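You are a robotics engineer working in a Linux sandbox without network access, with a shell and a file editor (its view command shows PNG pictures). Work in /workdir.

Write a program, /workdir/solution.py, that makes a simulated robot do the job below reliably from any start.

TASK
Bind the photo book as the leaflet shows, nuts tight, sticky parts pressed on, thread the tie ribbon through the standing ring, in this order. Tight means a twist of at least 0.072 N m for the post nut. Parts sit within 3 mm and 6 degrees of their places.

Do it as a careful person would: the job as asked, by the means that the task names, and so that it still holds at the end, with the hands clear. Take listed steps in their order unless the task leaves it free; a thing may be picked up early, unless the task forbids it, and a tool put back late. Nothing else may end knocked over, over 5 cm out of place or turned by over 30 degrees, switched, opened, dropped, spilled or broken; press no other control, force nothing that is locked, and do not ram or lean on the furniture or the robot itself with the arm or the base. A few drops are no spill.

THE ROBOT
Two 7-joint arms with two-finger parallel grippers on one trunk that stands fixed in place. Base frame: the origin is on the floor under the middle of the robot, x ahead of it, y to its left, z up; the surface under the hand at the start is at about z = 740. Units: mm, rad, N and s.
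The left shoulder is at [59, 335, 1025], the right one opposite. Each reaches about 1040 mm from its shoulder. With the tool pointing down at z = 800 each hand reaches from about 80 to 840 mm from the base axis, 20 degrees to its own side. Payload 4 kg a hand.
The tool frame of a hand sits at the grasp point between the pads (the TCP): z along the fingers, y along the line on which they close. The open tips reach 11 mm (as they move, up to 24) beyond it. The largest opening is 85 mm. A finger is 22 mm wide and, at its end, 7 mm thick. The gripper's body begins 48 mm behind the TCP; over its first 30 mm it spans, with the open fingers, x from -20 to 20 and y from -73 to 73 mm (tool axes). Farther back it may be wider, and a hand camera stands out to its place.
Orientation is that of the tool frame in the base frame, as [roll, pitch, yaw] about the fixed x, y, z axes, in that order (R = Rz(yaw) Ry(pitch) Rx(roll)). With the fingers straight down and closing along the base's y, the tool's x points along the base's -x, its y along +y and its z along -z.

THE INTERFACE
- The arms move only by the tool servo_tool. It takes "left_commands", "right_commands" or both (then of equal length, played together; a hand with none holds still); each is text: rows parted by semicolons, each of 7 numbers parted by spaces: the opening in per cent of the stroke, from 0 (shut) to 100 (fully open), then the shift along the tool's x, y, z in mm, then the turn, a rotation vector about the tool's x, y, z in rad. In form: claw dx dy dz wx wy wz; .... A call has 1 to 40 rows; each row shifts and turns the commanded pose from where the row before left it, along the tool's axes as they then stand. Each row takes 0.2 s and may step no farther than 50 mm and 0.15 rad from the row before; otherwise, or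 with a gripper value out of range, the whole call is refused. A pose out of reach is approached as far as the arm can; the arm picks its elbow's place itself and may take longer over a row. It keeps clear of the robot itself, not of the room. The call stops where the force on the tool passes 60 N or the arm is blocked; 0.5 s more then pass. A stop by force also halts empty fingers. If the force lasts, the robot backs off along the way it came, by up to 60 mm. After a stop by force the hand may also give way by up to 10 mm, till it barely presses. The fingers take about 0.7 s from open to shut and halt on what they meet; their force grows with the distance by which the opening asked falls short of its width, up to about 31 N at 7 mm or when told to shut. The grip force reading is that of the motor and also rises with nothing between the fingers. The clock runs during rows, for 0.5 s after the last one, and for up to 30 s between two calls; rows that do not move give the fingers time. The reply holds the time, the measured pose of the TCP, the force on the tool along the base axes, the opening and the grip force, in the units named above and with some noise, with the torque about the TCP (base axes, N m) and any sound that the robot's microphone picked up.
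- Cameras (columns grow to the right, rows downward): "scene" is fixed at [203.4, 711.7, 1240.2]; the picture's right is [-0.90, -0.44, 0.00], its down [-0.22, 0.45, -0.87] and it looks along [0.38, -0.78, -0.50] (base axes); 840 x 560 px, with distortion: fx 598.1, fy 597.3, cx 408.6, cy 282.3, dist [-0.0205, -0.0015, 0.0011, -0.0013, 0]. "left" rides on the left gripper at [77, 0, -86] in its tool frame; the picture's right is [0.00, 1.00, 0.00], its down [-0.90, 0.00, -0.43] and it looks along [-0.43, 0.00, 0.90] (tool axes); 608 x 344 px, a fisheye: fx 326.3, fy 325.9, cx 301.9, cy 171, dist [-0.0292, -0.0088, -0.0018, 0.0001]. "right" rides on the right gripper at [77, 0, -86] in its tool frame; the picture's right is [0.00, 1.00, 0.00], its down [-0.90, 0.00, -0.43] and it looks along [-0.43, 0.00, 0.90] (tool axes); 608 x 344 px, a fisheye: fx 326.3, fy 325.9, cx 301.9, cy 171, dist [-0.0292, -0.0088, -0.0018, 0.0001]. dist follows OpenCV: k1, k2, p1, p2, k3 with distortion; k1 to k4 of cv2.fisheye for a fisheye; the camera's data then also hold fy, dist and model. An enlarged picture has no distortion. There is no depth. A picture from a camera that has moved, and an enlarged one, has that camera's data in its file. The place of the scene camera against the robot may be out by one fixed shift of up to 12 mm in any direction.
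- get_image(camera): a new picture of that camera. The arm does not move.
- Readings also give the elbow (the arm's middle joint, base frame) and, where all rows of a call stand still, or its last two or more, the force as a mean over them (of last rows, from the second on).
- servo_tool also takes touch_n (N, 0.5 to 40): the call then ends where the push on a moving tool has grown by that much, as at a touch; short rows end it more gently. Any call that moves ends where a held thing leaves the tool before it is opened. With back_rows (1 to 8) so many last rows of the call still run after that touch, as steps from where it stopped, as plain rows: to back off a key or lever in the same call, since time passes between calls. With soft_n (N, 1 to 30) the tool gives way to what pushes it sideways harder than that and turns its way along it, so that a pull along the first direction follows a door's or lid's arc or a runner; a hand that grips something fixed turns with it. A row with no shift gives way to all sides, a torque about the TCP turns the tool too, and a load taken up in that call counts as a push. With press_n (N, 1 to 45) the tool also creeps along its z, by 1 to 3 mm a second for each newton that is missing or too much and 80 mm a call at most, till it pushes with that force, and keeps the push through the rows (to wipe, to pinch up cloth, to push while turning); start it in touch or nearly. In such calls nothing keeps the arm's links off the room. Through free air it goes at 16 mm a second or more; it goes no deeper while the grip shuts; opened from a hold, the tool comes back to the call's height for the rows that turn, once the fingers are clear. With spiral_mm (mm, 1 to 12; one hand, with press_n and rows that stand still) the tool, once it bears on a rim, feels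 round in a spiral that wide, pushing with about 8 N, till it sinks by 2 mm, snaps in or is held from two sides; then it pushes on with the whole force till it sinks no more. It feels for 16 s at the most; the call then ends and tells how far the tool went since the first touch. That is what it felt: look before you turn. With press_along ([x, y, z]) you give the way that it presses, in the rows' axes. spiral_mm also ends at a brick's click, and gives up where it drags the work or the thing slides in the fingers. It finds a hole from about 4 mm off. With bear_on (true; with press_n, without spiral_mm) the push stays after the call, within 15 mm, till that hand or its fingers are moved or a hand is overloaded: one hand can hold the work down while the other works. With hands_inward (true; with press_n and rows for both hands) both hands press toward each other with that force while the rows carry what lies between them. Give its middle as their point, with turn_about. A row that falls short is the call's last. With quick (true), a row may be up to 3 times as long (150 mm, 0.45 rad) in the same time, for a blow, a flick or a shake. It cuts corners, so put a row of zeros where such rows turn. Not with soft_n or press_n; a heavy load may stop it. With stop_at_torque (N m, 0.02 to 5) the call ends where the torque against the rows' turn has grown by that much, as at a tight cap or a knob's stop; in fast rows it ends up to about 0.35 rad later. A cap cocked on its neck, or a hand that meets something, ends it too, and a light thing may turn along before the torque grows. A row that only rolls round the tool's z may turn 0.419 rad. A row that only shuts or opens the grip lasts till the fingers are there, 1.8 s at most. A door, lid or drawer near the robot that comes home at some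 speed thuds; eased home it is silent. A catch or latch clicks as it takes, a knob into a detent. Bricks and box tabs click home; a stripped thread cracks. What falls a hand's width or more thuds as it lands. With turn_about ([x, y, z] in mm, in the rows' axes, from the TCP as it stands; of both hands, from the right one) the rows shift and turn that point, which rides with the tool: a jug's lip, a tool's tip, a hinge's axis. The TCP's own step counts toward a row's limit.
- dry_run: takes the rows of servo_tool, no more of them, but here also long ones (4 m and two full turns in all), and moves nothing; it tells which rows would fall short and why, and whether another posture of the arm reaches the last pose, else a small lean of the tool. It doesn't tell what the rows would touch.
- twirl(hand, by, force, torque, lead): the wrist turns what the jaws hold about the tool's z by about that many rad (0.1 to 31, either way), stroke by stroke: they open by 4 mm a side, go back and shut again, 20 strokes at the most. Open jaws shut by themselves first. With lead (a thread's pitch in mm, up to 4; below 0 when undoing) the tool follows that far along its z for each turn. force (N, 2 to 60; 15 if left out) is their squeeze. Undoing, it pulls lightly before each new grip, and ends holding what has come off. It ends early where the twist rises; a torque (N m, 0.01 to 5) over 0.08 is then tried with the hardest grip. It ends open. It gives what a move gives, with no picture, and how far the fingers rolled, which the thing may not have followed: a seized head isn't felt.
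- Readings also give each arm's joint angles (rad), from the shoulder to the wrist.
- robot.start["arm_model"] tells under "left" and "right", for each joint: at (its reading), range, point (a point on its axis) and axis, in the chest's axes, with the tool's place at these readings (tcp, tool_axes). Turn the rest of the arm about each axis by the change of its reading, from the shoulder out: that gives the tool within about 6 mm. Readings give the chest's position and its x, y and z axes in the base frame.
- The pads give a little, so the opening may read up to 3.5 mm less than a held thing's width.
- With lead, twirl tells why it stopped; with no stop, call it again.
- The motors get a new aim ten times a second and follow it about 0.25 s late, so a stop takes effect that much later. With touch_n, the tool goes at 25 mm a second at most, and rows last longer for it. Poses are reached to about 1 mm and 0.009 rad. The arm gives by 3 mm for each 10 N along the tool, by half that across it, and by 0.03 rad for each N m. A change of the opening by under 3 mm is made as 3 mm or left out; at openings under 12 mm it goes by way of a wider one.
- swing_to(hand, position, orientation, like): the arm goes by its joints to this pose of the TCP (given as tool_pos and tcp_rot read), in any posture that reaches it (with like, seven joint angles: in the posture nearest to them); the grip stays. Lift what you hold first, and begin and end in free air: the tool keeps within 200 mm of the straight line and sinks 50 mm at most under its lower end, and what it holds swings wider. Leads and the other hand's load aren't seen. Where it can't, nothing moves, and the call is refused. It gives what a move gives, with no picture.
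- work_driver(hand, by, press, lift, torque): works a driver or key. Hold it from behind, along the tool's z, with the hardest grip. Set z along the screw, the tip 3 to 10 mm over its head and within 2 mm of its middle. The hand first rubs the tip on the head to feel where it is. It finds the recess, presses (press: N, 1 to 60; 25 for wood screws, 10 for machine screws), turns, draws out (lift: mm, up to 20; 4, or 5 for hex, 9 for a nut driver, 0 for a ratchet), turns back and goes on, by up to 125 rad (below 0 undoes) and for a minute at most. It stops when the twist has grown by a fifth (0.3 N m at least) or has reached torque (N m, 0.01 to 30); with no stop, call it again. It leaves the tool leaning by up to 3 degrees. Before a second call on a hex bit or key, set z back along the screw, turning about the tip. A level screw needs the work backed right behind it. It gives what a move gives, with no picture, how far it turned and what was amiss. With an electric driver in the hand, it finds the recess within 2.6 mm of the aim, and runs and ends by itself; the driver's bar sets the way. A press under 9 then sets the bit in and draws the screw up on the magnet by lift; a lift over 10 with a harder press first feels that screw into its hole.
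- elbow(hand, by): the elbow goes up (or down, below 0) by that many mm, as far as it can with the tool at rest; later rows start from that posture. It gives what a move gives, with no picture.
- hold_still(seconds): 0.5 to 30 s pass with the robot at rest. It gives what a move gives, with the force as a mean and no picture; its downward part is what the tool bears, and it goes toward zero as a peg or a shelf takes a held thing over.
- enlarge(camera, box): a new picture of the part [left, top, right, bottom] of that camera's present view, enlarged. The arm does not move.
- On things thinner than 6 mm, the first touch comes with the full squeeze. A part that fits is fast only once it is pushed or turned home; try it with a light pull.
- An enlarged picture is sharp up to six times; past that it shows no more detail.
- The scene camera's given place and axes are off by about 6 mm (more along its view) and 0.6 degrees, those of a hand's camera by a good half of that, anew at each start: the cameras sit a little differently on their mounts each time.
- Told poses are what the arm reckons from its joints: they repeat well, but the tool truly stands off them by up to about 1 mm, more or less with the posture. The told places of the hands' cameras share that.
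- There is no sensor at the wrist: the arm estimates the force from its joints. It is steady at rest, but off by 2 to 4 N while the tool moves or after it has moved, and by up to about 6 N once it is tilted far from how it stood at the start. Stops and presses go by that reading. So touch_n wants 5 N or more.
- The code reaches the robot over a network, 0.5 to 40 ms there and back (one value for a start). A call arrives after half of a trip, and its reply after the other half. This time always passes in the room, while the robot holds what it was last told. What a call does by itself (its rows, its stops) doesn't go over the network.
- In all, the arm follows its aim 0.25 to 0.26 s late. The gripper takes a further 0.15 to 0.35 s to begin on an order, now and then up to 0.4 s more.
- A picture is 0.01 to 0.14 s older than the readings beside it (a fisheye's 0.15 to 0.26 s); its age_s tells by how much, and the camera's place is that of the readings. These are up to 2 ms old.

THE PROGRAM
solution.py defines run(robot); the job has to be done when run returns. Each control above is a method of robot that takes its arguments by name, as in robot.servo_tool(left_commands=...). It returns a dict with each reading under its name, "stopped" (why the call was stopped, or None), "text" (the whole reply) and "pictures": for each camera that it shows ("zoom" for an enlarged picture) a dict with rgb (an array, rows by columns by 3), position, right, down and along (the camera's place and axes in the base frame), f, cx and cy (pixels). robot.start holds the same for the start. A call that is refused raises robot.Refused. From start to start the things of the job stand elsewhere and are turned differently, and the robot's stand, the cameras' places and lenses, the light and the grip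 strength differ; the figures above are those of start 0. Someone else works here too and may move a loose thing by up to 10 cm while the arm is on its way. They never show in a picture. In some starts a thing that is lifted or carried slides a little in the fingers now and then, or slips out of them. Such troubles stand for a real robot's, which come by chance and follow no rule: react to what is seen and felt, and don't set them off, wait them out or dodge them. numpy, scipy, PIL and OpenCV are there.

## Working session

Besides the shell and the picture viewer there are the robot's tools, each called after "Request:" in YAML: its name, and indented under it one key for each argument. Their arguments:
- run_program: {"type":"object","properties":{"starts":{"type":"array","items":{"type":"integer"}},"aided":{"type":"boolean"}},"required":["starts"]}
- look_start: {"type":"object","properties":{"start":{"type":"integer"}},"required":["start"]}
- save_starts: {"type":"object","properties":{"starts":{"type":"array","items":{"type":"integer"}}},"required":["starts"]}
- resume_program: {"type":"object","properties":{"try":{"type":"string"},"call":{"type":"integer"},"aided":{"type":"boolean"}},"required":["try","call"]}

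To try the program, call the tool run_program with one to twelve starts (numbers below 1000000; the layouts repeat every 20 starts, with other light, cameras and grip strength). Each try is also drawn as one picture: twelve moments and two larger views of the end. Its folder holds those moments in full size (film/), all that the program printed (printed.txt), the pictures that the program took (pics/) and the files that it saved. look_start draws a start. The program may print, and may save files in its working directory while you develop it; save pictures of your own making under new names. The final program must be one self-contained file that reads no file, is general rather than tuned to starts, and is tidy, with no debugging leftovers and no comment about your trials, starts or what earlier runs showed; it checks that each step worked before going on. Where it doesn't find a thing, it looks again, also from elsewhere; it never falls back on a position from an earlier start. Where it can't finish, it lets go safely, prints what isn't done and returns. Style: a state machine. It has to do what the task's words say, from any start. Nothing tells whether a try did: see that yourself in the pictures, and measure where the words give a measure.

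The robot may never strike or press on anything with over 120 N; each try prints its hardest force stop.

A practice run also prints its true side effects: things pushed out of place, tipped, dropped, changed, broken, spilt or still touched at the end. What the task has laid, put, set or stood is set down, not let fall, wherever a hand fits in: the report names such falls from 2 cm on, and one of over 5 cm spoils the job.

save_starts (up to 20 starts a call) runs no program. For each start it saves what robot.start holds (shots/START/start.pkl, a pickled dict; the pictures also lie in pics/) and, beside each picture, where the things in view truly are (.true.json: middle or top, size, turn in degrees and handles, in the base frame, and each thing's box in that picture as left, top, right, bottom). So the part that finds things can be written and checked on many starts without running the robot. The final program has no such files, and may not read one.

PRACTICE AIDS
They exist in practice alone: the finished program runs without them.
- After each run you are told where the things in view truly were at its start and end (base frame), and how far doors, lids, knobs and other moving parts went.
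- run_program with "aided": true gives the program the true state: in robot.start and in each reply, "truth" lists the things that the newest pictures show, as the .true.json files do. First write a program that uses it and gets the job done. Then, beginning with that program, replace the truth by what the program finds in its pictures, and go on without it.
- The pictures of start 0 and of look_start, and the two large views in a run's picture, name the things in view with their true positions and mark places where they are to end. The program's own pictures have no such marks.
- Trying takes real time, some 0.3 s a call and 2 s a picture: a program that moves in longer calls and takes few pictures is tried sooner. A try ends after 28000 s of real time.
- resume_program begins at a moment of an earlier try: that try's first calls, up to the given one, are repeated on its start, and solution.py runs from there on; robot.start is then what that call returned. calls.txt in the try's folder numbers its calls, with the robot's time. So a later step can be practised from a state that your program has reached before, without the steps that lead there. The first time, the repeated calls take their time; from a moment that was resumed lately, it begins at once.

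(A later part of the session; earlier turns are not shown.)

```bash
cd /workdir && cat src/b_robot.py src/e_hand.py
```

```text
# ---------------------------------------------------------------- arms and cameras

FINGERS_DOWN = turn(0, math.pi, 0)
CAMERA = shift(77, 0, -86) @ turn(0, -math.atan2(0.43, 0.90), 0) @ turn(0, 0, math.pi / 2)
FISHEYE_SIZE = np.array([608, 344])
FISHEYE_FOCUS = 326.0
FULL_OPENING = 85.0
UPPER_ARM, FOREARM, WRIST_BEHIND_TOOL = 420.8, 314.3, 310.0
EASY_REACH, UTMOST_REACH = 715.0, 728.0
TRAVEL_HEIGHT = 920.0
WALL_CLEARANCE = 85.0


class Trouble(Exception):
    """A step has not worked."""


class OutOfSight(Trouble):
    """The arm cannot bring its camera to bear on a place."""


def tip_reach(width):
    """How far the finger tips reach beyond the tool's origin at an opening."""
    return math.sqrt(57.15 ** 2 - (width / 2 - 5.87) ** 2) - 32.84


def pinch(point, yaw, width, lean=0.0):
    """The tool pose with a point midway between the finger tips.

    At yaw 0 the jaws close along y and the camera is on the -x side. A lean turns the tool about
    the closing line, and a positive one lifts the camera.
    """
    return level(*point, yaw) @ FINGERS_DOWN @ turn(0, lean, 0) @ shift(0, 0, -tip_reach(width))


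def lean_of(tool):
    """The rotation vector that makes the fingers of a tool pose point straight down."""
    axis = np.cross(tool[:3, 2], -UP)
    return axis * (math.pi - tilt(tool)) / (np.linalg.norm(axis) + 1e-9)


def plumb(tool):
    return swung(tool, place(tool), lean_of(tool))


def chroma(rgb):
    """The logarithms of red over green and of blue over green, which shade and exposure leave alone."""
    logs = np.log(rgb + 8)
    return logs[..., [0, 2]] - logs[..., [1]]


class Tint(NamedTuple):
    """A range of chroma, counted from that of the grey table, with the least light and yellowness."""

    red: tuple
    blue: tuple
    light: float = 0.0
    yellow: float = -9.0


class View:
    """An enlarged picture of a hand camera, with the means to relate it to the room."""

    def __init__(self, picture, arm, middle, radius):
        self.rgb = picture["rgb"].astype(np.float32)
        self.middle, self.radius = np.array(middle), radius
        self.centre = np.array([picture["cx"], picture["cy"]])
        self.told_focus = picture["f"]
        left, _, right = np.linalg.svd(np.array([picture["right"], picture["down"], picture["along"]]).T)
        self.told = pose_of(left @ right, picture["position"])
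        self.arm, self.masks = arm, {}

    @property
    def pose(self):
        return self.told @ self.arm.mount

    @property
    def focus(self):
        return self.told_focus * self.arm.zoom

    @property
    def eye(self):
        return place(self.pose)

    def tints(self):
        smooth = cv2.GaussianBlur(self.rgb, (0, 0), 1.0)
        shades, light = chroma(smooth), smooth[..., 1] / np.percentile(smooth[::8, ::8, 1], 90)
        return np.dstack([shades, light, -shades.sum(2)]).astype(np.float32)

    def mask(self, tint):
        if tint not in self.masks:
            low, high = np.array([tint.red, tint.blue]).T + self.arm.grey
            least = np.r_[low, tint.light, tint.yellow - self.arm.grey.sum()]
            self.masks[tint] = cv2.inRange(self.tints, least, np.r_[high, 99, 99]).astype(np.float32) / 255
        return self.masks[tint]

    def share(self, tint, points):
        """How many of the points show in a tint."""
        return self.sample(points[None], self.mask(tint)).mean()

    def project(self, points):
        local = apply(inverse(self.pose), points)
        return local[..., :2] / np.maximum(local[..., 2:], 1.0) * self.focus + self.centre

    def shows(self, points, margin=2):
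        pixels = self.project(points)
        return ((pixels > margin) & (pixels < np.array(self.rgb.shape[1::-1]) - margin)).all(-1)

    def sample(self, points, layer=None):
        """The picture's colours, or the values of a layer of its size, at a grid of points."""
        pixels = self.project(points).astype(np.float32)
        return cv2.remap(self.rgb if layer is None else layer, pixels[..., 0], pixels[..., 1], cv2.INTER_LINEAR)

    def rays(self, pixels):
        flat = (np.asarray(pixels, float) - self.centre) / self.focus
        return unit(np.concatenate([flat, np.ones_like(flat[..., :1])], -1)) @ self.pose[:3, :3].T

    def on_plane(self, pixels, z):
        rays = self.rays(pixels)
        return self.eye + rays * ((z - self.eye[2]) / rays[..., 2:])


class Chain:
    """The joints of an arm."""

    def __init__(self, model, chest):
        self.at, self.axes = np.array(model["at"]), np.array(model["axis"])
        self.points = np.array(model["point"]) + chest
        self.home = pose_of(np.array(model["tool_axes"]).T, np.array(model["tcp"]) + chest)
        self.limits = np.array(model["range"]).T + [[0.15], [-0.12]]
        self.shoulder = self.points[1]

    def forward(self, angles):
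        """The tool's pose and the places of the joints."""
        pose, joints = np.eye(4), []
        for point, axis, angle in zip(self.points, self.axes, angles - self.at):
            axes = cv2.Rodrigues(axis * angle)[0]
            pose = pose @ pose_of(axes, point - axes @ point)
            joints.append(apply(pose, point))
        return pose @ self.home, np.array(joints)

    def reach(self, pose):
        """How far the wrist is from the shoulder."""
        return np.linalg.norm(apply(pose, (0, 0, -WRIST_BEHIND_TOOL)) - self.shoulder)

    def solve(self, target):
        """Joint angles for a tool pose, with the elbow as high as it can be, or None."""
        def misses(angles):
            pose, excess = self.forward(angles)[0], angles - np.clip(angles, *self.limits)
            return np.r_[angles[2], place(pose) - place(target), 100 * (pose - target)[:3, :3].ravel(), 100 * excess]

        wrist = apply(target, (0, 0, -WRIST_BEHIND_TOOL)) - self.shoulder
        bearing = math.atan2(wrist[1], wrist[0]) * self.axes[0, 2]
        bend = math.acos(np.clip((wrist @ wrist - UPPER_ARM ** 2 - FOREARM ** 2) / (2 * UPPER_ARM * FOREARM), -1, 0.98))
        lift = math.acos(unit(wrist)[2]) - math.atan2(FOREARM * math.sin(bend), UPPER_ARM + FOREARM * math.cos(bend))
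        guesses = [np.array([bearing, lift, 0, bend, twist, 1.0, roll])
                   for twist in (-2.2, -1.1, 0, 1.1, 2.2) for roll in (-2.4, -0.8, 0.8, 2.4)]
        for guess in sorted(guesses, key=lambda angles: np.linalg.norm(misses(angles)))[:3]:
            found = optimize.least_squares(misses, guess, method="lm", max_nfev=200, ftol=1e-4, x_scale=1.0)
            if np.linalg.norm(found.fun[1:]) < 0.5 and abs(found.x[2]) < 0.9:
                return found.x
        return None


class Link:
    """The robot together with its latest readings."""

    def __init__(self, robot):
        self.robot, self.readings = robot, robot.start

    def call(self, control, **arguments):
        try:
            reply = getattr(self.robot, control)(**arguments)
        except self.robot.Refused as refusal:
            raise Trouble(f"{control} was refused: {refusal}") from refusal
        if "left_tool_pos" in reply:
            self.readings = reply
        return reply


class Arm:
    """One arm with its gripper and its camera."""

    def __init__(self, link, side):
        self.link, self.side = link, side
        self.sign = 1 if side == "left" else -1
        self.opening = FULL_OPENING
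        self.mount, self.zoom, self.grey = np.eye(4), 1.0, np.zeros(2)
        self.aim, self.averaged = None, 0
        self.chain = Chain(link.readings["arm_model"][side], link.readings["chest position"])
        self.wall = -math.inf

    def reading(self, name):
        return self.link.readings[f"{self.side}_{name}"]

    @property
    def pose(self):
        return pose_of(Rotation.from_euler("xyz", self.reading("tcp_rot")).as_matrix(), self.reading("tool_pos"))

    @property
    def width(self):
        return self.reading("gripper_width")

    def posture(self, pose):
        """Joint angles for a tool pose that keep the arm off the wall on the right, or None."""
        angles = self.chain.solve(pose) if self.chain.reach(pose) < UPPER_ARM + FOREARM else None
        if angles is None or self.chain.forward(angles)[1][:, 1].min() < self.wall + WALL_CLEARANCE:
            return None
        return angles

    def overhead(self, pose, height=TRAVEL_HEIGHT, reach=EASY_REACH):
        """A pose raised to a height, and drawn toward the shoulder if it is hard to reach there."""
        pose = raised(pose, max(0, height - pose[2, 3]))
        inward = unit((self.chain.shoulder - place(pose)) * (1, 1, 0))
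        while self.chain.reach(pose) > reach:
            pose = shift(*(3 * inward)) @ pose
        return pose

    def eased(self, pose, pivot, most=0.11, reach=EASY_REACH):
        """A pose tilted about a point toward the shoulder, if it is hard to reach as it is."""
        axis = unit(np.cross(UP, self.chain.shoulder - pivot))
        choices = [swung(pose, pivot, angle * axis) for angle in np.linspace(0, most, 12)]
        return next((choice for choice in choices if self.chain.reach(choice) <= reach), choices[-1])

    def can_work(self, *poses):
        """Whether the arm can come down to the first of the poses and take up all of them."""
        return all(self.posture(pose) is not None for pose in (*poses, self.overhead(poses[0])))

    def rows(self, targets, pace, swivel=0.14):
        """Rows that lead from the pose now aimed at straight through the targets."""
        rows, start = [], self.pose if self.aim is None else self.aim
        for target in targets:
            step, rotation = place(target) - place(start), start[:3, :3].T @ rotation_between(start, target)
            count = max(1, math.ceil(max(np.linalg.norm(step) / pace, np.linalg.norm(rotation) / swivel)))
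            for done in range(count):
                axes = start[:3, :3] @ Rotation.from_rotvec(rotation * done / count).as_matrix()
                rows.append([*(axes.T @ step / count), *(rotation / count)])
            start = target
        return rows

    def commands(self, rows):
        claw = 100 * self.opening / FULL_OPENING
        return {f"{self.side}_commands": ";".join(" ".join(f"{v:.4f}" for v in (claw, *row)) for row in rows)}

    def play(self, rows, **options):
        for first in range(0, len(rows), 40):
            reply = self.link.call("servo_tool", **self.commands(rows[first:first + 40]), **options)
            if reply["stopped"]:
                break
        return reply

    def go(self, *targets, pace=40.0, **options):
        """Moves through the targets and tells whether it got to the last one without a stop.

        Rows count from the pose that the arm aims at, which it misses by a little each time. So
        that aim is kept track of, and averaged with the readings.
        """
        stopped = self.play(self.rows(targets, pace) + [[0] * 6], **options)["stopped"]
        miss = np.r_[place(self.pose) - place(targets[-1]), rotation_between(targets[-1], self.pose)]
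        if stopped or np.linalg.norm(miss[:3]) > 1.5:
            self.forget_aim()
        else:
            self.averaged = min(self.averaged + 1, 10)
            self.aim = shift(*place(targets[-1])) @ nudge(miss / self.averaged) @ pose_of(targets[-1][:3, :3], 0)
        return not stopped

    def forget_aim(self):
        self.aim, self.averaged = None, 0

    def wait(self, rows=2, **options):
        return self.play([[0] * 6] * rows, **options)

    def move(self, *targets, pace=40.0):
        """Moves through free air."""
        if not self.go(*targets, pace=pace):
            raise Trouble(f"the {self.side} arm was stopped on its way")
        if np.linalg.norm(place(targets[-1]) - place(self.pose)) > 5:
            raise Trouble(f"the {self.side} arm does not reach its goal")

    def swing(self, pose):
        """Takes up the posture for a pose by way of the joints, unless the arm is nearly in it."""
        angles = self.posture(pose)
        if angles is None:
            raise Trouble(f"the {self.side} arm cannot take up a pose")
        change = abs(angles - self.reading("joint angles"))
        if change[2] > 0.3 or change.max() > 1.0 or np.linalg.norm(rotation_between(self.pose, pose)) > 0.6:
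            self.forget_aim()
            self.link.call("swing_to", hand=self.side, position=list(place(pose)), like=list(angles),
                           orientation=list(Rotation.from_matrix(pose[:3, :3]).as_euler("xyz")))

    def travel(self, target, height=TRAVEL_HEIGHT):
        """Goes up, swings over to above a pose, and comes down to it."""
        above = self.overhead(target, height)
        if self.pose[2, 3] < height - 5:
            self.move(self.overhead(self.pose, height))
        try:
            self.swing(above)
        except Trouble:
            for detour in (self.overhead(plumb(self.pose)), self.overhead(plumb(target)), above):
                self.swing(detour)
        self.move(above, target)

    def jaws(self, opening):
        self.opening = float(np.clip(opening, 0, FULL_OPENING))
        self.wait(1)
        self.wait(1)

    def viewpoint(self, point, distance, yaw, slope=math.pi / 2):
        """The tool pose from which the camera looks at a point, down the given slope."""
        return (level(*point, yaw) @ turn(0, slope + math.pi / 2, 0) @ turn(0, 0, math.pi / 2)
                @ shift(0, 0, -distance) @ inverse(CAMERA))

    def watch(self, point, radius, distance, yaw, slope=math.pi / 2):
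        """Goes to look at a point with the jaws open, from the nearest side that the arm can get to.

        A view from straight above is tilted only if no other yaw gives one.
        """
        self.opening = FULL_OPENING
        swerves = np.radians([0, 20, -20, 45, -45, 70, -70, 100, -100, 140, -140, 180])
        for most, swerve in itertools.product((0, 0.3) if slope == math.pi / 2 else (0.3,), swerves):
            pose = self.eased(self.viewpoint(point, distance, yaw + swerve, slope), point, most)
            if self.chain.reach(pose) <= EASY_REACH + 10 and self.can_work(pose):
                self.travel(pose)
                self.wait()
                return self.look(point, radius)
        raise OutOfSight(f"the {self.side} arm finds no place to look from")

    def look(self, point, radius):
        """An enlarged picture of what lies within a radius of a point."""
        local = apply(inverse(self.pose @ CAMERA @ self.mount), point)
        aside = np.linalg.norm(local[:2]) + 1e-9
        middle = FISHEYE_SIZE / 2 + FISHEYE_FOCUS * math.atan2(aside, local[2]) * local[:2] / aside
        half = np.clip(FISHEYE_FOCUS * math.atan2(radius, np.linalg.norm(local)), 45, FISHEYE_SIZE[1] / 2)
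        middle = np.clip(middle, half, FISHEYE_SIZE - half)
        box = [int(v) for v in (*(middle - half), *(middle + half))]
        return View(self.link.call("enlarge", camera=self.side, box=box)["pictures"]["zoom"], self, point, radius)


# ---------------------------------------------------------------- handling the parts

HOVER = 35.0
SLANT = math.atan2(0.90, 0.43)
LEANS = np.radians([0, 8, -8, 14, -14, 20, -20, 25, -25])
STEEPEST_LEAN = math.radians(65)
HOOP_WIDTH = 18.0
SWING_SAG = 55.0


class Sighting(NamedTuple):
    """A part, its measured pose, and the views that show it."""

    part: Part
    pose: np.ndarray
    views: list


class Grip(NamedTuple):
    """The tool's pose in a part's frame, the width that the jaws meet there, and the room they leave.

    A grip with a drawback is used only where that spares as much hindrance.
    """

    pose: np.ndarray
    width: float
    play: float = 14.0
    drawback: float = 0.0


def upending_grip(pose, height, closing, width, side=1):
    """A grip from above on a tilted thing, from which a lean about the closing line stands it up."""
    down = -unit(UP - closing * (UP @ closing))
    toward_top = np.cross(closing, down)
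    slant = toward_top @ pose[:3, 2]
    way = np.sign(slant) if abs(slant) > 0.25 else side
    tips = apply(pose, (0, 0, height)) + 7 * slant * toward_top + (4 + 2 * abs(slant)) * down
    tool = pose_of(np.c_[way * toward_top, way * closing, down], tips) @ shift(0, 0, -tip_reach(width))
    return Grip(inverse(pose) @ tool, width, 10)


def upending_grips(part, pose):
    """The ways to take a nut or the ring, however it lies."""
    width = part.holds[0].width
    if part is RING:
        ways = [(pose[:3, 1], width)] if abs(pose[2, 1]) < 0.45 else []
        ways += [(pose[:3, 0], HOOP_WIDTH)] if abs(pose[2, 0]) < 0.45 else []
        return [upending_grip(pose, HOOP_HEIGHT, closing, across, side)
                for closing, across in ways or [(pose[:3, 1], width)] for side in (1, -1)]
    if abs(pose[2, 2]) < 0.97:
        return [upending_grip(pose, NUT_HEIGHT / 2, unit(np.cross(UP, pose[:3, 2])), width)]
    grips = [upending_grip(pose, NUT_HEIGHT / 2, closing, width) for closing in around(24)]
    return [Grip(grip.pose @ shift(aside, 0, -higher), width, grip.play, 0.04 * abs(aside) + 0.1 * higher)
            for grip in grips for aside in (0, 5, -5) for higher in (0, 4)]


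def hindrances(sighting, grips, missed):
    """For each grip, how much stands in the way of the fingers; below 1 means next to nothing."""
    if len(sighting.views) < 2:
        return np.zeros(len(grips))
    part, pose, views = sighting
    points = brinks(views, place(pose), part.radius + 20, np.arange(pose[2, 3] - 12, pose[2, 3] + 50))
    points = points[apply(inverse(pose), points)[:, 2] > 1.2] if tilt(pose) < 0.6 else points
    scores = []
    for grip in grips:
        tips = pose @ grip.pose @ shift(0, 0, tip_reach(grip.width))
        x, y, z = apply(inverse(tips), points).T
        outer = (grip.width + grip.play) / 2 + 7.5 + 0.55 * np.maximum(-z - 12, 0)
        beside = np.maximum(abs(x) - 11, abs(y) - outer)[(z < -1) & (abs(y) > grip.width / 2 + 2.5)]
        sides = grip.width / 2 + np.array([4, 8, 12])
        soles = apply(tips, lattice(span(9, 3), np.r_[-sides, sides]))
        covered = min(1 - view.share(WOOD, soles) - view.share(GREY, soles) for view in views)
        tried = sum(gap(place(tool), place(tips)) < 10 and abs(tool[:3, 1] @ tips[:3, 1]) > 0.88 for tool in missed)
        scores.append((np.sum(beside < 0) + 0.05 * np.sum(beside < 5)) / 25 + 2 * covered + 3 * tried + grip.drawback)
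    return np.array(scores)


class Hand(Arm):
    """An arm that measures parts from close by, takes them and puts them down."""

    def __init__(self, link, side):
        super().__init__(link, side)
        self.part = self.hold = self.source = self.overview = None
        self.held_width, self.missed = 0.0, []

    def look_round(self, point, radius):
        """Views of a point from three sides."""
        return [self.watch(point, radius, max(225, 2.8 * radius), self.sign * yaw, SLANT) for yaw in np.radians([220, 10, 115])]

    def look_down(self, point, radius, distance=200):
        return self.watch(point, radius, distance, self.sign * math.pi / 2)

    def inspect(self, part, guess, thorough=False):
        """Measures a part that seems to lie at a pose; None if it is not there."""
        if part.body is None:
            view = self.look_down(part.middle(guess), part.radius)
            guess = nearest_spot(part, view, guess)
            if guess is None:
                return None
            pose, share = fit_edges([view], part.edges, guess, LYING_AT_ANY_HEIGHT, (4, 2, 1, 1))
            if share > 0.87 and on_rack(pose) and not thorough:
                return Sighting(part, pose, [view])
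        views = self.look_round(part.middle(guess), part.radius + 25)
        pose = part.measure(part, views, guess)
        return None if pose is None else Sighting(part, pose, views)

    def suits(self, *poses):
        return all(self.chain.reach(pose) <= EASY_REACH + 5 and self.can_work(pose) for pose in poses)

    def level_grip(self, sighting, hold, goal, yaws):
        """A grip that takes a part to a goal, leaning no more than the reach asks for, or None."""
        x, y, z = hold.point
        for lean, yaw in itertools.product(LEANS, yaws):
            lowest = z if on_rack(sighting.pose) else 11 * abs(math.sin(lean)) - 1
            grip = pinch((x, y, max(z, lowest)), hold.yaw + yaw, hold.width, lean)
            if self.suits(sighting.pose @ grip, goal @ grip):
                return Grip(grip, hold.width)
        return None

    def shallow_grip(self, sighting, hold, goal, yaws):
        """A grip for a part that leaves the finger tips no room to lean in, or None."""
        for yaw in yaws:
            tool = self.eased(goal @ pinch(hold.point, hold.yaw + yaw, hold.width), place(goal))
            grip = inverse(goal) @ raised(tool, 8 * math.sin(math.pi - tilt(tool)))
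            if self.can_work(sighting.pose @ grip) and self.can_work(tool):
                return Grip(grip, hold.width)
        return None

    def take(self, sighting, grip):
        """Closes the jaws on a part, if it still lies where it was seen, and lifts it."""
        part, pose, _ = sighting
        self.opening = grip.width + grip.play
        self.travel(pose @ grip.pose @ shift(0, 0, -HOVER))
        self.wait()
        pose = confirm(part, self.look(part.middle(pose), part.radius + 5), pose)
        if pose is None:
            raise Trouble(f"the {part.name} has moved")
        target = pose @ grip.pose
        self.missed.append(target)
        if not self.go(target @ shift(0, 0, 6 - HOVER), target, pace=3, touch_n=7):
            if np.linalg.norm(place(self.pose) - place(target)) > 2:
                raise Trouble(f"the fingers meet something beside the {part.name}")
            self.go(self.pose @ shift(0, 0, -0.5))
        self.jaws(grip.width - part.squeeze)
        if not -min(3, 0.5 * grip.width) < self.width - grip.width < 1.8:
            raise Trouble(f"the jaws have not closed on the {part.name}")
        self.part, self.hold, self.source, self.held_width = part, inverse(self.pose) @ pose, self.pose, self.width
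        self.missed.clear()
        self.move(raised(self.pose, HOVER), pace=8)
        self.check_hold()

    def holds(self):
        return self.part is not None and abs(self.width - self.held_width) < min(1.5, 0.5 * self.held_width)

    def check_hold(self):
        if not self.holds():
            raise Trouble(f"the {self.part.name} has slipped from the fingers")

    def aim_for(self, goal):
        """The tool pose that brings the held part to a pose."""
        return goal @ inverse(self.hold)

    def carry(self, target):
        """Takes the held part to a tool pose, no higher than it has to go."""
        height = max(self.pose[2, 3], target[2, 3])
        if np.linalg.norm(rotation_between(self.pose, target)) < 0.6:
            self.move(self.overhead(self.pose, height), self.overhead(target, height), target)
        else:
            self.travel(target, height + SWING_SAG)
        self.wait()
        self.check_hold()

    def regauge(self, view=None):
        """Measures how the part sits between the fingers now."""
        part, guess = self.part, self.pose @ self.hold
        view = view or self.look(apply(guess, (0, 0, part.thickness)), part.radius)
        guess = clearest([view], part.edges, variations(guess, x=span(5, 0.5)))
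        pose, share = fit_edges([view], part.edges, guess, BETWEEN_PADS, (2, 1, 1))
        if share < 0.45:
            raise Trouble(f"the {part.name} has shifted in the fingers")
        self.hold = inverse(self.pose) @ pose

    def approach(self, target, heights):
        """Comes down over a pose in steps, each of which improves the aim."""
        for height in heights:
            self.move(raised(target, height), pace=10)

    def lower(self, target, force=6):
        """Goes down slowly, and tells whether it got there without touching anything."""
        return self.go(target, pace=1, touch_n=force)

    def withdraw(self):
        self.move(raised(self.pose, 20), self.overhead(self.pose, self.pose[2, 3] + HOVER + 10, UTMOST_REACH), pace=10)

    def release(self, by=10):
        self.jaws(max(self.width + by, 16))
        self.part = None
        self.withdraw()

    def set_down(self, target):
        """Lowers the held part until it bears, near a tool pose, and lets go."""
        self.carry(raised(target, 20))
        self.move(raised(target, 5), pace=5)
        self.lower(raised(target, -4), 5)
        self.release()

    def stand_up(self, spot):
        """Sets the held nut or ring down on its foot."""
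        targets = [self.aim_for(spot @ turn(0, 0, yaw)) for yaw in span(math.pi, math.pi / 6)[1:]]
        for target in sorted(targets, key=lambda pose: (0.2 * pose[:3, 0] + pose[:3, 2]) @ spot[:3, 0]):
            excess = np.linalg.norm(lean_of(target)) - STEEPEST_LEAN
            if excess > 0:
                target = raised(swung(target, self.part.middle(spot), excess * unit(lean_of(target))), 3)
            if self.suits(target):
                return self.set_down(target)
        raise Trouble(f"the {self.side} arm cannot stand the {self.part.name} up")

    def push(self, force):
        """Comes down on what lies just below, and presses on it without dragging it along."""
        self.wait(3)
        idle = self.reading("force")[2]
        if self.lower(raised(self.pose, -14), 5):
            raise Trouble("there is nothing to press on")
        spot = place(self.pose)
        inward = unit((self.chain.shoulder - spot) * (1, 1, 0))
        steps = []
        while len(steps) < 14 and self.reading("force")[2] - idle < force:
            steps.append(self.pose[:3, :3].T @ ((spot - place(self.pose)) * (0.7, 0.7, 0) + 0.6 * inward - 2.5 * UP))
            if self.play([[*steps[-1], 0, 0, 0]] + [[0] * 6] * 2)["stopped"]:
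                raise Trouble("the press was stopped")
        self.wait(10)
        pressed = self.reading("force")[2] - idle > 0.8 * force
        self.play([[*-step, 0, 0, 0] for step in reversed(steps)] + [[0] * 6])
        self.forget_aim()
        if not pressed:
            raise Trouble("the press has not built up")

    def press(self, point, yaw, force=22):
        """Presses on a point with the shut finger tips."""
        target = self.eased(pinch(point, yaw, 0), point, 0.3)
        self.opening = 0
        self.travel(raised(target, HOVER))
        self.approach(target, (8, 6, 4.5))
        self.push(force)
        self.withdraw()

    def let_go(self):
        """Puts back what the hand holds, opens it and takes it up out of the way."""
        if self.holds():
            self.go(raised(self.pose, HOVER), pace=8)
            self.set_down(self.source)
        else:
            self.part = None
            self.jaws(min(self.width, self.opening) + 8)
            self.go(raised(self.pose, HOVER), pace=8)
```

```bash
cd /workdir && tail -8 solution.py
```

```text
    finally:
        pickle.dump(LOG, open("log.pkl", "wb")); pickle.dump(SNAPS, open("snaps.pkl", "wb")); sys.stdout.flush()
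# short job: ring on the back cover, then the ribbon
def _park_ring(self):
    self.ring = self.upend(RING, RING_SPOT, True); return State.BACK_COVER
def _press_cover(self):
    self.front = raised(self.book(self.right), -1.5); return State.RING
Job.park_ring, Job.press_cover = _park_ring, _press_cover
```

Request:
run_program:
  starts: [1,3,8,12,2,14]

```text
start 1: the program ran to its end; ended at 810 s after 458 calls; force stops 0; side effects: none; picture: runs/046_start1/film.png
truly, at the start (base frame, mm): green cover tag middle [436.0, -399.0, 755.0], turned -89.0 degrees; back cover middle [389.0, -205.0, 774.0], turned -174.0 degrees; blue photo page middle [470.0, 166.0, 756.0], turned -91.0 degrees; spacer strip middle [515.0, -214.0, 755.0], turned -89.0 degrees; yellow photo page middle [550.0, 298.0, 756.0], turned -88.0 degrees; spacer strip middle [516.0, -262.0, 755.0], turned -89.0 degrees; purple photo page middle [387.0, 164.0, 756.0], turned -87.0 degrees; spacer strip middle [517.0, -310.0, 755.0], turned -89.0 degrees; orange photo page middle [553.0, 168.0, 756.0], turned -90.0 degrees; spacer strip middle [518.0, -358.0, 755.0], turned -89.0 degrees; teal photo page middle [384.0, 294.0, 756.0], turned -88.0 degrees; spacer strip middle [519.0, -406.0, 755.0], turned -89.0 degrees; front cover middle [467.0, 296.0, 755.0], turned -89.0 degrees; white cover tag middle [349.0, -229.0, 755.0], turned -89.0 degrees; heart sticker middle [352.0, -306.0, 756.0], turned -89.0 degrees; standing ring middle [468.0, -274.0, 759.0], turned 125.0 degrees
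truly, at the end (base frame, mm): green cover tag middle [436.0, -399.0, 755.0], turned -89.0 degrees; back cover middle [535.0, -45.0, 809.0], turned -90.0 degrees; blue photo page middle [470.0, 166.0, 756.0], turned -91.0 degrees; spacer strip middle [515.0, -214.0, 755.0], turned -89.0 degrees; yellow photo page middle [550.0, 298.0, 756.0], turned -88.0 degrees; spacer strip middle [516.0, -262.0, 755.0], turned -89.0 degrees; purple photo page middle [387.0, 164.0, 756.0], turned -87.0 degrees; spacer strip middle [517.0, -310.0, 755.0], turned -89.0 degrees; orange photo page middle [553.0, 168.0, 756.0], turned -90.0 degrees; spacer strip middle [518.0, -358.0, 755.0], turned -89.0 degrees; teal photo page middle [384.0, 294.0, 756.0], turned -88.0 degrees; spacer strip middle [519.0, -406.0, 755.0], turned -89.0 degrees; front cover middle [467.0, 296.0, 755.0], turned -89.0 degrees; white cover tag middle [349.0, -229.0, 755.0], turned -89.0 degrees; heart sticker middle [352.0, -306.0, 756.0], turned -89.0 degrees; standing ring middle [535.0, -79.0, 803.0], turned -90.0 degrees

start 3: the program ran to its end; ended at 782 s after 457 calls; force stops 0; side effects: none; picture: runs/046_start3/film.png
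truly, at the start (base frame, mm): green cover tag middle [502.0, -287.0, 755.0], turned -90.0 degrees; back cover middle [467.0, -115.0, 774.0], turned -162.0 degrees; blue photo page middle [493.0, 242.0, 756.0], turned -93.0 degrees; spacer strip middle [585.0, -104.0, 755.0], turned -90.0 degrees; yellow photo page middle [578.0, 371.0, 756.0], turned -90.0 degrees; spacer strip middle [585.0, -152.0, 755.0], turned -90.0 degrees; purple photo page middle [410.0, 243.0, 756.0], turned -89.0 degrees; spacer strip middle [585.0, -200.0, 755.0], turned -90.0 degrees; orange photo page middle [576.0, 241.0, 756.0], turned -92.0 degrees; spacer strip middle [585.0, -248.0, 755.0], turned -90.0 degrees; teal photo page middle [412.0, 373.0, 756.0], turned -90.0 degrees; spacer strip middle [586.0, -295.0, 755.0], turned -94.0 degrees; front cover middle [495.0, 372.0, 755.0], turned -91.0 degrees; white cover tag middle [419.0, -115.0, 755.0], turned -90.0 degrees; heart sticker middle [420.0, -192.0, 756.0], turned -90.0 degrees; standing ring middle [556.0, -341.0, 750.0], turned -7.0 degrees
truly, at the end (base frame, mm): green cover tag middle [502.0, -287.0, 755.0], turned -90.0 degrees; back cover middle [585.0, 56.0, 809.0], turned -90.0 degrees; blue photo page middle [493.0, 242.0, 756.0], turned -93.0 degrees; spacer strip middle [585.0, -104.0, 755.0], turned -90.0 degrees; yellow photo page middle [578.0, 371.0, 756.0], turned -90.0 degrees; spacer strip middle [585.0, -152.0, 755.0], turned -90.0 degrees; purple photo page middle [410.0, 243.0, 756.0], turned -89.0 degrees; spacer strip middle [585.0, -200.0, 755.0], turned -90.0 degrees; orange photo page middle [576.0, 241.0, 756.0], turned -92.0 degrees; spacer strip middle [585.0, -248.0, 755.0], turned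 -90.0 degrees; teal photo page middle [412.0, 373.0, 756.0], turned -90.0 degrees; spacer strip middle [586.0, -295.0, 755.0], turned -94.0 degrees; front cover middle [495.0, 372.0, 755.0], turned -91.0 degrees; white cover tag middle [419.0, -115.0, 755.0], turned -90.0 degrees; heart sticker middle [420.0, -192.0, 756.0], turned -90.0 degrees; standing ring middle [584.0, 22.0, 803.0], turned 90.0 degrees

start 8: the program ran to its end; ended at 757 s after 439 calls; force stops 0; side effects: none; picture: runs/046_start8/film.png
truly, at the start (base frame, mm): green cover tag middle [602.0, -287.0, 755.0], turned -90.0 degrees; back cover middle [510.0, -116.0, 775.0], turned 82.0 degrees; blue photo page middle [584.0, 266.0, 756.0], turned -92.0 degrees; spacer strip middle [685.0, -104.0, 755.0], turned -90.0 degrees; yellow photo page middle [666.0, 396.0, 756.0], turned -89.0 degrees; spacer strip middle [685.0, -152.0, 755.0], turned -90.0 degrees; purple photo page middle [501.0, 265.0, 756.0], turned -88.0 degrees; spacer strip middle [685.0, -200.0, 755.0], turned -90.0 degrees; orange photo page middle [667.0, 266.0, 756.0], turned -91.0 degrees; spacer strip middle [685.0, -248.0, 755.0], turned -90.0 degrees; teal photo page middle [500.0, 395.0, 756.0], turned -89.0 degrees; spacer strip middle [685.0, -296.0, 755.0], turned -90.0 degrees; front cover middle [583.0, 396.0, 755.0], turned -90.0 degrees; heart sticker middle [520.0, -192.0, 756.0], turned -90.0 degrees; standing ring middle [546.0, -204.0, 756.0], turned -109.0 degrees; post nut middle [521.0, -337.0, 748.0], turned 61.0 degrees
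truly, at the end (base frame, mm): green cover tag middle [602.0, -287.0, 755.0], turned -90.0 degrees; back cover middle [685.0, 55.0, 809.0], turned -90.0 degrees; blue photo page middle [584.0, 266.0, 756.0], turned -92.0 degrees; spacer strip middle [685.0, -104.0, 755.0], turned -90.0 degrees; yellow photo page middle [666.0, 396.0, 756.0], turned -89.0 degrees; spacer strip middle [685.0, -152.0, 755.0], turned -90.0 degrees; purple photo page middle [501.0, 265.0, 756.0], turned -88.0 degrees; spacer strip middle [685.0, -200.0, 755.0], turned -90.0 degrees; orange photo page middle [667.0, 266.0, 756.0], turned -91.0 degrees; spacer strip middle [685.0, -248.0, 755.0], turned -90.0 degrees; teal photo page middle [500.0, 395.0, 756.0], turned -89.0 degrees; spacer strip middle [685.0, -296.0, 755.0], turned -90.0 degrees; front cover middle [583.0, 396.0, 755.0], turned -90.0 degrees; white cover tag middle [519.0, -115.0, 755.0], turned -90.0 degrees; heart sticker middle [520.0, -192.0, 756.0], turned -90.0 degrees; standing ring middle [685.0, 22.0, 803.0], turned 90.0 degrees

start 12: the program ran to its end; ended at 778 s after 456 calls; force stops 0; side effects: none; picture: runs/046_start12/film.png
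truly, at the start (base frame, mm): green cover tag middle [398.0, -376.0, 755.0], turned -87.0 degrees; back cover middle [391.0, -221.0, 773.0], turned -87.0 degrees; blue photo page middle [400.0, 190.0, 756.0], turned -90.0 degrees; spacer strip middle [473.0, -190.0, 755.0], turned -87.0 degrees; yellow photo page middle [478.0, 323.0, 756.0], turned -87.0 degrees; spacer strip middle [475.0, -238.0, 755.0], turned -87.0 degrees; purple photo page middle [318.0, 187.0, 756.0], turned -86.0 degrees; spacer strip middle [477.0, -285.0, 755.0], turned -87.0 degrees; orange photo page middle [483.0, 193.0, 756.0], turned -89.0 degrees; spacer strip middle [479.0, -333.0, 755.0], turned -87.0 degrees; teal photo page middle [313.0, 317.0, 756.0], turned -87.0 degrees; spacer strip middle [481.0, -381.0, 755.0], turned -87.0 degrees; front cover middle [396.0, 320.0, 755.0], turned -88.0 degrees; white cover tag middle [308.0, -208.0, 755.0], turned -87.0 degrees; heart sticker middle [312.0, -285.0, 756.0], turned -87.0 degrees; standing ring middle [350.0, -398.0, 756.0], turned -14.0 degrees
truly, at the end (base frame, mm): green cover tag middle [398.0, -376.0, 755.0], turned -88.0 degrees; back cover middle [485.0, -44.0, 809.0], turned -90.0 degrees; blue photo page middle [400.0, 190.0, 756.0], turned -90.0 degrees; spacer strip middle [473.0, -190.0, 755.0], turned -87.0 degrees; yellow photo page middle [478.0, 323.0, 756.0], turned -87.0 degrees; spacer strip middle [475.0, -238.0, 755.0], turned -87.0 degrees; purple photo page middle [318.0, 187.0, 756.0], turned -86.0 degrees; spacer strip middle [477.0, -286.0, 755.0], turned -87.0 degrees; orange photo page middle [483.0, 193.0, 756.0], turned -89.0 degrees; spacer strip middle [479.0, -333.0, 755.0],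 turned -88.0 degrees; teal photo page middle [313.0, 317.0, 756.0], turned -87.0 degrees; spacer strip middle [481.0, -381.0, 755.0], turned -88.0 degrees; front cover middle [396.0, 320.0, 755.0], turned -88.0 degrees; white cover tag middle [308.0, -208.0, 755.0], turned -87.0 degrees; heart sticker middle [312.0, -285.0, 756.0], turned -87.0 degrees; standing ring middle [486.0, -77.0, 803.0], turned -89.0 degrees

start 2: the program ran to its end; ended at 740 s after 440 calls; force stops 0; side effects: none; picture: runs/046_start2/film.png
truly, at the start (base frame, mm): green cover tag middle [596.0, -372.0, 755.0], turned -91.0 degrees; back cover middle [599.0, -217.0, 773.0], turned -91.0 degrees; blue photo page middle [605.0, 140.0, 756.0], turned -94.0 degrees; spacer strip middle [683.0, -191.0, 755.0], turned -91.0 degrees; yellow photo page middle [692.0, 267.0, 756.0], turned -91.0 degrees; spacer strip middle [682.0, -239.0, 755.0], turned -91.0 degrees; purple photo page middle [522.0, 142.0, 756.0], turned -90.0 degrees; spacer strip middle [681.0, -287.0, 755.0], turned -91.0 degrees; orange photo page middle [688.0, 137.0, 756.0], turned -93.0 degrees; spacer strip middle [680.0, -335.0, 755.0], turned -91.0 degrees; teal photo page middle [526.0, 272.0, 756.0], turned -91.0 degrees; spacer strip middle [679.0, -383.0, 755.0], turned -91.0 degrees; front cover middle [609.0, 270.0, 755.0], turned -92.0 degrees; white cover tag middle [517.0, -199.0, 755.0], turned -91.0 degrees; heart sticker middle [516.0, -276.0, 756.0], turned -91.0 degrees; standing ring middle [537.0, -423.0, 753.0], turned -179.0 degrees
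truly, at the end (base frame, mm): green cover tag middle [596.0, -372.0, 755.0], turned -91.0 degrees; back cover middle [685.0, -46.0, 809.0], turned -90.0 degrees; blue photo page middle [605.0, 140.0, 756.0], turned -94.0 degrees; spacer strip middle [683.0, -191.0, 755.0], turned -91.0 degrees; yellow photo page middle [692.0, 267.0, 756.0], turned -91.0 degrees; spacer strip middle [682.0, -239.0, 755.0], turned -91.0 degrees; purple photo page middle [522.0, 142.0, 756.0], turned -90.0 degrees; spacer strip middle [681.0, -287.0, 755.0], turned -91.0 degrees; orange photo page middle [688.0, 137.0, 756.0], turned -93.0 degrees; spacer strip middle [680.0, -335.0, 755.0], turned -91.0 degrees; teal photo page middle [526.0, 272.0, 756.0], turned -91.0 degrees; spacer strip middle [679.0, -383.0, 755.0], turned -91.0 degrees; front cover middle [609.0, 270.0, 755.0], turned -92.0 degrees; white cover tag middle [517.0, -199.0, 755.0], turned -91.0 degrees; heart sticker middle [516.0, -276.0, 756.0], turned -91.0 degrees; standing ring middle [686.0, -79.0, 803.0], turned -90.0 degrees

start 14: the program ran to its end; ended at 569 s after 299 calls; force stops 0; side effects: none; picture: runs/046_start14/film.png
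truly, at the start (base frame, mm): green cover tag middle [398.0, -454.0, 755.0], turned -90.0 degrees; back cover middle [306.0, -280.0, 775.0], turned -62.0 degrees; blue photo page middle [393.0, 141.0, 756.0], turned -95.0 degrees; spacer strip middle [481.0, -272.0, 755.0], turned -90.0 degrees; yellow photo page middle [482.0, 266.0, 756.0], turned -92.0 degrees; spacer strip middle [481.0, -320.0, 755.0], turned -90.0 degrees; purple photo page middle [310.0, 145.0, 756.0], turned -91.0 degrees; spacer strip middle [481.0, -368.0, 755.0], turned -90.0 degrees; orange photo page middle [476.0, 137.0, 756.0], turned -94.0 degrees; spacer strip middle [481.0, -416.0, 755.0], turned -90.0 degrees; teal photo page middle [317.0, 275.0, 756.0], turned -92.0 degrees; spacer strip middle [481.0, -464.0, 755.0], turned -90.0 degrees; front cover middle [399.0, 271.0, 755.0], turned -93.0 degrees; white cover tag middle [315.0, -282.0, 755.0], turned -90.0 degrees; heart sticker middle [316.0, -359.0, 756.0], turned -90.0 degrees; standing ring middle [391.0, -271.0, 761.0], turned -160.0 degrees
truly, at the end (base frame, mm): green cover tag middle [398.0, -454.0, 755.0], turned -90.0 degrees; back cover middle [485.0, -95.0, 809.0], turned -90.0 degrees; blue photo page middle [393.0, 141.0, 756.0], turned -95.0 degrees; spacer strip middle [481.0, -272.0, 755.0], turned -90.0 degrees; yellow photo page middle [482.0, 266.0, 756.0], turned -92.0 degrees; spacer strip middle [481.0, -320.0, 755.0], turned -90.0 degrees; purple photo page middle [310.0, 145.0, 756.0], turned -91.0 degrees; spacer strip middle [481.0, -368.0, 755.0], turned -90.0 degrees; orange photo page middle [476.0, 137.0, 756.0], turned -94.0 degrees; spacer strip middle [481.0, -416.0, 755.0],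 turned -90.0 degrees; teal photo page middle [317.0, 275.0, 756.0], turned -92.0 degrees; spacer strip middle [481.0, -464.0, 755.0], turned -90.0 degrees; front cover middle [399.0, 271.0, 755.0], turned -93.0 degrees; white cover tag middle [315.0, -282.0, 755.0], turned -90.0 degrees; heart sticker middle [316.0, -359.0, 756.0], turned -90.0 degrees; standing ring middle [484.0, -129.0, 803.0], turned 90.0 degrees
```

```bash
cd /workdir; ls runs | tail -7; for d in runs/046*; do echo "#### $d"; grep -E "^==|While|END|Error|Trace" $d/out.txt | cut -c1-150; done
```

```text
045_start1
046_start1
046_start12
046_start14
046_start2
046_start3
046_start8
#### runs/046_start1
== 0 FIND_JIG call 0 t 0.0 pic 0 laid 0 fail 0 16:47:30
== 1 CALIBRATE call 6 t 20.5 pic 1 laid 0 fail 0 16:47:43
== 2 PARK_COVER call 66 t 111.2 pic 14 laid 0 fail 0 16:48:49
== 3 PARK_RING call 105 t 189.4 pic 20 laid 0 fail 0 16:49:48
== 4 BACK_COVER call 156 t 297.1 pic 28 laid 0 fail 0 16:51:02
== 5 PRESS_COVER call 185 t 354.8 pic 32 laid 0 fail 0 16:51:38
== 6 RING call 189 t 358.0 pic 33 laid 0 fail 0 16:51:41
== 7 RIBBON call 234 t 440.5 pic 37 laid 0 fail 0 16:52:52
While threading the ribbon: no free end of the right length shows at the fingers.
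== 8 RIBBON call 274 t 503.4 pic 41 laid 0 fail 1 16:53:33
While threading the ribbon: no free end of the right length shows at the fingers.
== 9 RIBBON call 324 t 588.4 pic 47 laid 0 fail 2 16:54:31
While threading the ribbon: no free end of the right length shows at the fingers.
== 10 RIBBON call 374 t 674.3 pic 53 laid 0 fail 3 16:55:32
While threading the ribbon: no end of the ribbon is to be seen.
== 11 RIBBON call 415 t 743.4 pic 60 laid 0 fail 4 16:56:13
While threading the ribbon: no end of the ribbon is to be seen.
END GIVEN_UP
#### runs/046_start12
== 0 FIND_JIG call 0 t 0.0 pic 0 laid 0 fail 0 16:47:03
== 1 CALIBRATE call 6 t 11.1 pic 1 laid 0 fail 0 16:47:12
== 2 PARK_COVER call 66 t 101.3 pic 14 laid 0 fail 0 16:48:23
== 3 PARK_RING call 102 t 172.7 pic 20 laid 0 fail 0 16:49:23
== 4 BACK_COVER call 151 t 275.6 pic 28 laid 0 fail 0 16:50:35
== 5 PRESS_COVER call 180 t 334.0 pic 32 laid 0 fail 0 16:51:14
== 6 RING call 184 t 337.2 pic 33 laid 0 fail 0 16:51:17
== 7 RIBBON call 228 t 412.8 pic 37 laid 0 fail 0 16:52:25
While threading the ribbon: the ribbon's end has not come through the standing ring.
== 8 RIBBON call 280 t 487.6 pic 44 laid 0 fail 1 16:53:31
While threading the ribbon: no free end of the right length shows at the fingers.
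== 9 RIBBON call 330 t 571.6 pic 50 laid 0 fail 2 16:54:24
While threading the ribbon: no free end of the right length shows at the fingers.
== 10 RIBBON call 380 t 656.1 pic 56 laid 0 fail 3 16:55:19
END DONE
#### runs/046_start14
== 0 FIND_JIG call 0 t 0.0 pic 0 laid 0 fail 0 16:47:29
== 1 CALIBRATE call 6 t 11.4 pic 1 laid 0 fail 0 16:47:39
== 2 PARK_COVER call 66 t 123.2 pic 14 laid 0 fail 0 16:48:58
== 3 PARK_RING call 103 t 202.4 pic 20 laid 0 fail 0 16:50:00
== 4 BACK_COVER call 154 t 322.6 pic 28 laid 0 fail 0 16:51:21
== 5 PRESS_COVER call 183 t 381.5 pic 32 laid 0 fail 0 16:51:58
== 6 RING call 187 t 384.6 pic 33 laid 0 fail 0 16:52:00
== 7 RIBBON call 232 t 467.3 pic 37 laid 0 fail 0 16:53:17
END DONE
#### runs/046_start2
== 0 FIND_JIG call 0 t 0.0 pic 0 laid 0 fail 0 16:47:04
== 1 CALIBRATE call 6 t 10.8 pic 1 laid 0 fail 0 16:47:12
== 2 PARK_COVER call 66 t 96.7 pic 14 laid 0 fail 0 16:48:21
== 3 PARK_RING call 102 t 168.0 pic 20 laid 0 fail 0 16:49:22
== 4 BACK_COVER call 154 t 283.4 pic 28 laid 0 fail 0 16:50:42
== 5 PRESS_COVER call 181 t 317.6 pic 32 laid 0 fail 0 16:51:07
== 6 RING call 185 t 320.9 pic 33 laid 0 fail 0 16:51:10
== 7 RIBBON call 232 t 402.3 pic 37 laid 0 fail 0 16:52:25
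While threading the ribbon: swing_to was refused: it found no way there; nothing moved.
== 8 RIBBON call 260 t 442.9 pic 38 laid 0 fail 1 16:52:54
While threading the ribbon: swing_to was refused: it found no way there; nothing moved.
== 9 RIBBON call 298 t 503.7 pic 41 laid 0 fail 2 16:53:32
While threading the ribbon: no free end of the right length shows at the fingers.
== 10 RIBBON call 348 t 585.2 pic 47 laid 0 fail 3 16:54:24
While threading the ribbon: swing_to was refused: it found no way there; nothing moved.
== 11 RIBBON call 386 t 646.3 pic 50 laid 0 fail 4 16:55:02
While threading the ribbon: no free end of the right length shows at the fingers.
END GIVEN_UP
#### runs/046_start3
== 0 FIND_JIG call 0 t 0.0 pic 0 laid 0 fail 0 16:47:04
== 1 CALIBRATE call 6 t 11.6 pic 1 laid 0 fail 0 16:47:12
== 2 PARK_COVER call 66 t 101.2 pic 14 laid 0 fail 0 16:48:22
== 3 PARK_RING call 105 t 178.0 pic 20 laid 0 fail 0 16:49:25
== 4 BACK_COVER call 154 t 278.9 pic 28 laid 0 fail 0 16:50:35
== 5 PRESS_COVER call 183 t 336.8 pic 32 laid 0 fail 0 16:51:12
== 6 RING call 187 t 340.0 pic 33 laid 0 fail 0 16:51:15
== 7 RIBBON call 233 t 423.8 pic 37 laid 0 fail 0 16:52:28
While threading the ribbon: the ribbon does not run through the standing ring.
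== 8 RIBBON call 301 t 531.4 pic 46 laid 0 fail 1 16:54:13
While threading the ribbon: no end of the ribbon is to be seen.
== 9 RIBBON call 340 t 596.1 pic 53 laid 0 fail 2 16:54:53
While threading the ribbon: no end of the ribbon is to be seen.
== 10 RIBBON call 377 t 655.3 pic 60 laid 0 fail 3 16:55:30
While threading the ribbon: no end of the ribbon is to be seen.
== 11 RIBBON call 415 t 715.5 pic 67 laid 0 fail 4 16:56:08
While threading the ribbon: no end of the ribbon is to be seen.
END GIVEN_UP
#### runs/046_start8
== 0 FIND_JIG call 0 t 0.0 pic 0 laid 0 fail 0 16:47:04
== 1 CALIBRATE call 6 t 10.8 pic 1 laid 0 fail 0 16:47:12
== 2 PARK_COVER call 66 t 98.6 pic 14 laid 0 fail 0 16:48:20
== 3 PARK_RING call 105 t 187.7 pic 20 laid 0 fail 0 16:49:30
== 4 BACK_COVER call 156 t 298.1 pic 28 laid 0 fail 0 16:50:47
While laying the back cover in the jig: the back cover does not lie in its place.
== 5 BACK_COVER call 186 t 335.2 pic 32 laid 0 fail 1 16:51:14
While laying the back cover in the jig: the back cover does not lie in its place.
== 6 BACK_COVER call 230 t 409.0 pic 40 laid 0 fail 2 16:52:08
While laying the back cover in the jig: the back cover does not lie in its place.
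== 7 BACK_COVER call 275 t 483.5 pic 48 laid 0 fail 3 16:53:03
== 8 PRESS_COVER call 317 t 553.1 pic 56 laid 0 fail 0 16:53:52
== 9 RING call 322 t 559.2 pic 57 laid 0 fail 0 16:53:56
== 10 RIBBON call 370 t 643.7 pic 61 laid 0 fail 0 16:55:11
END DONE
```

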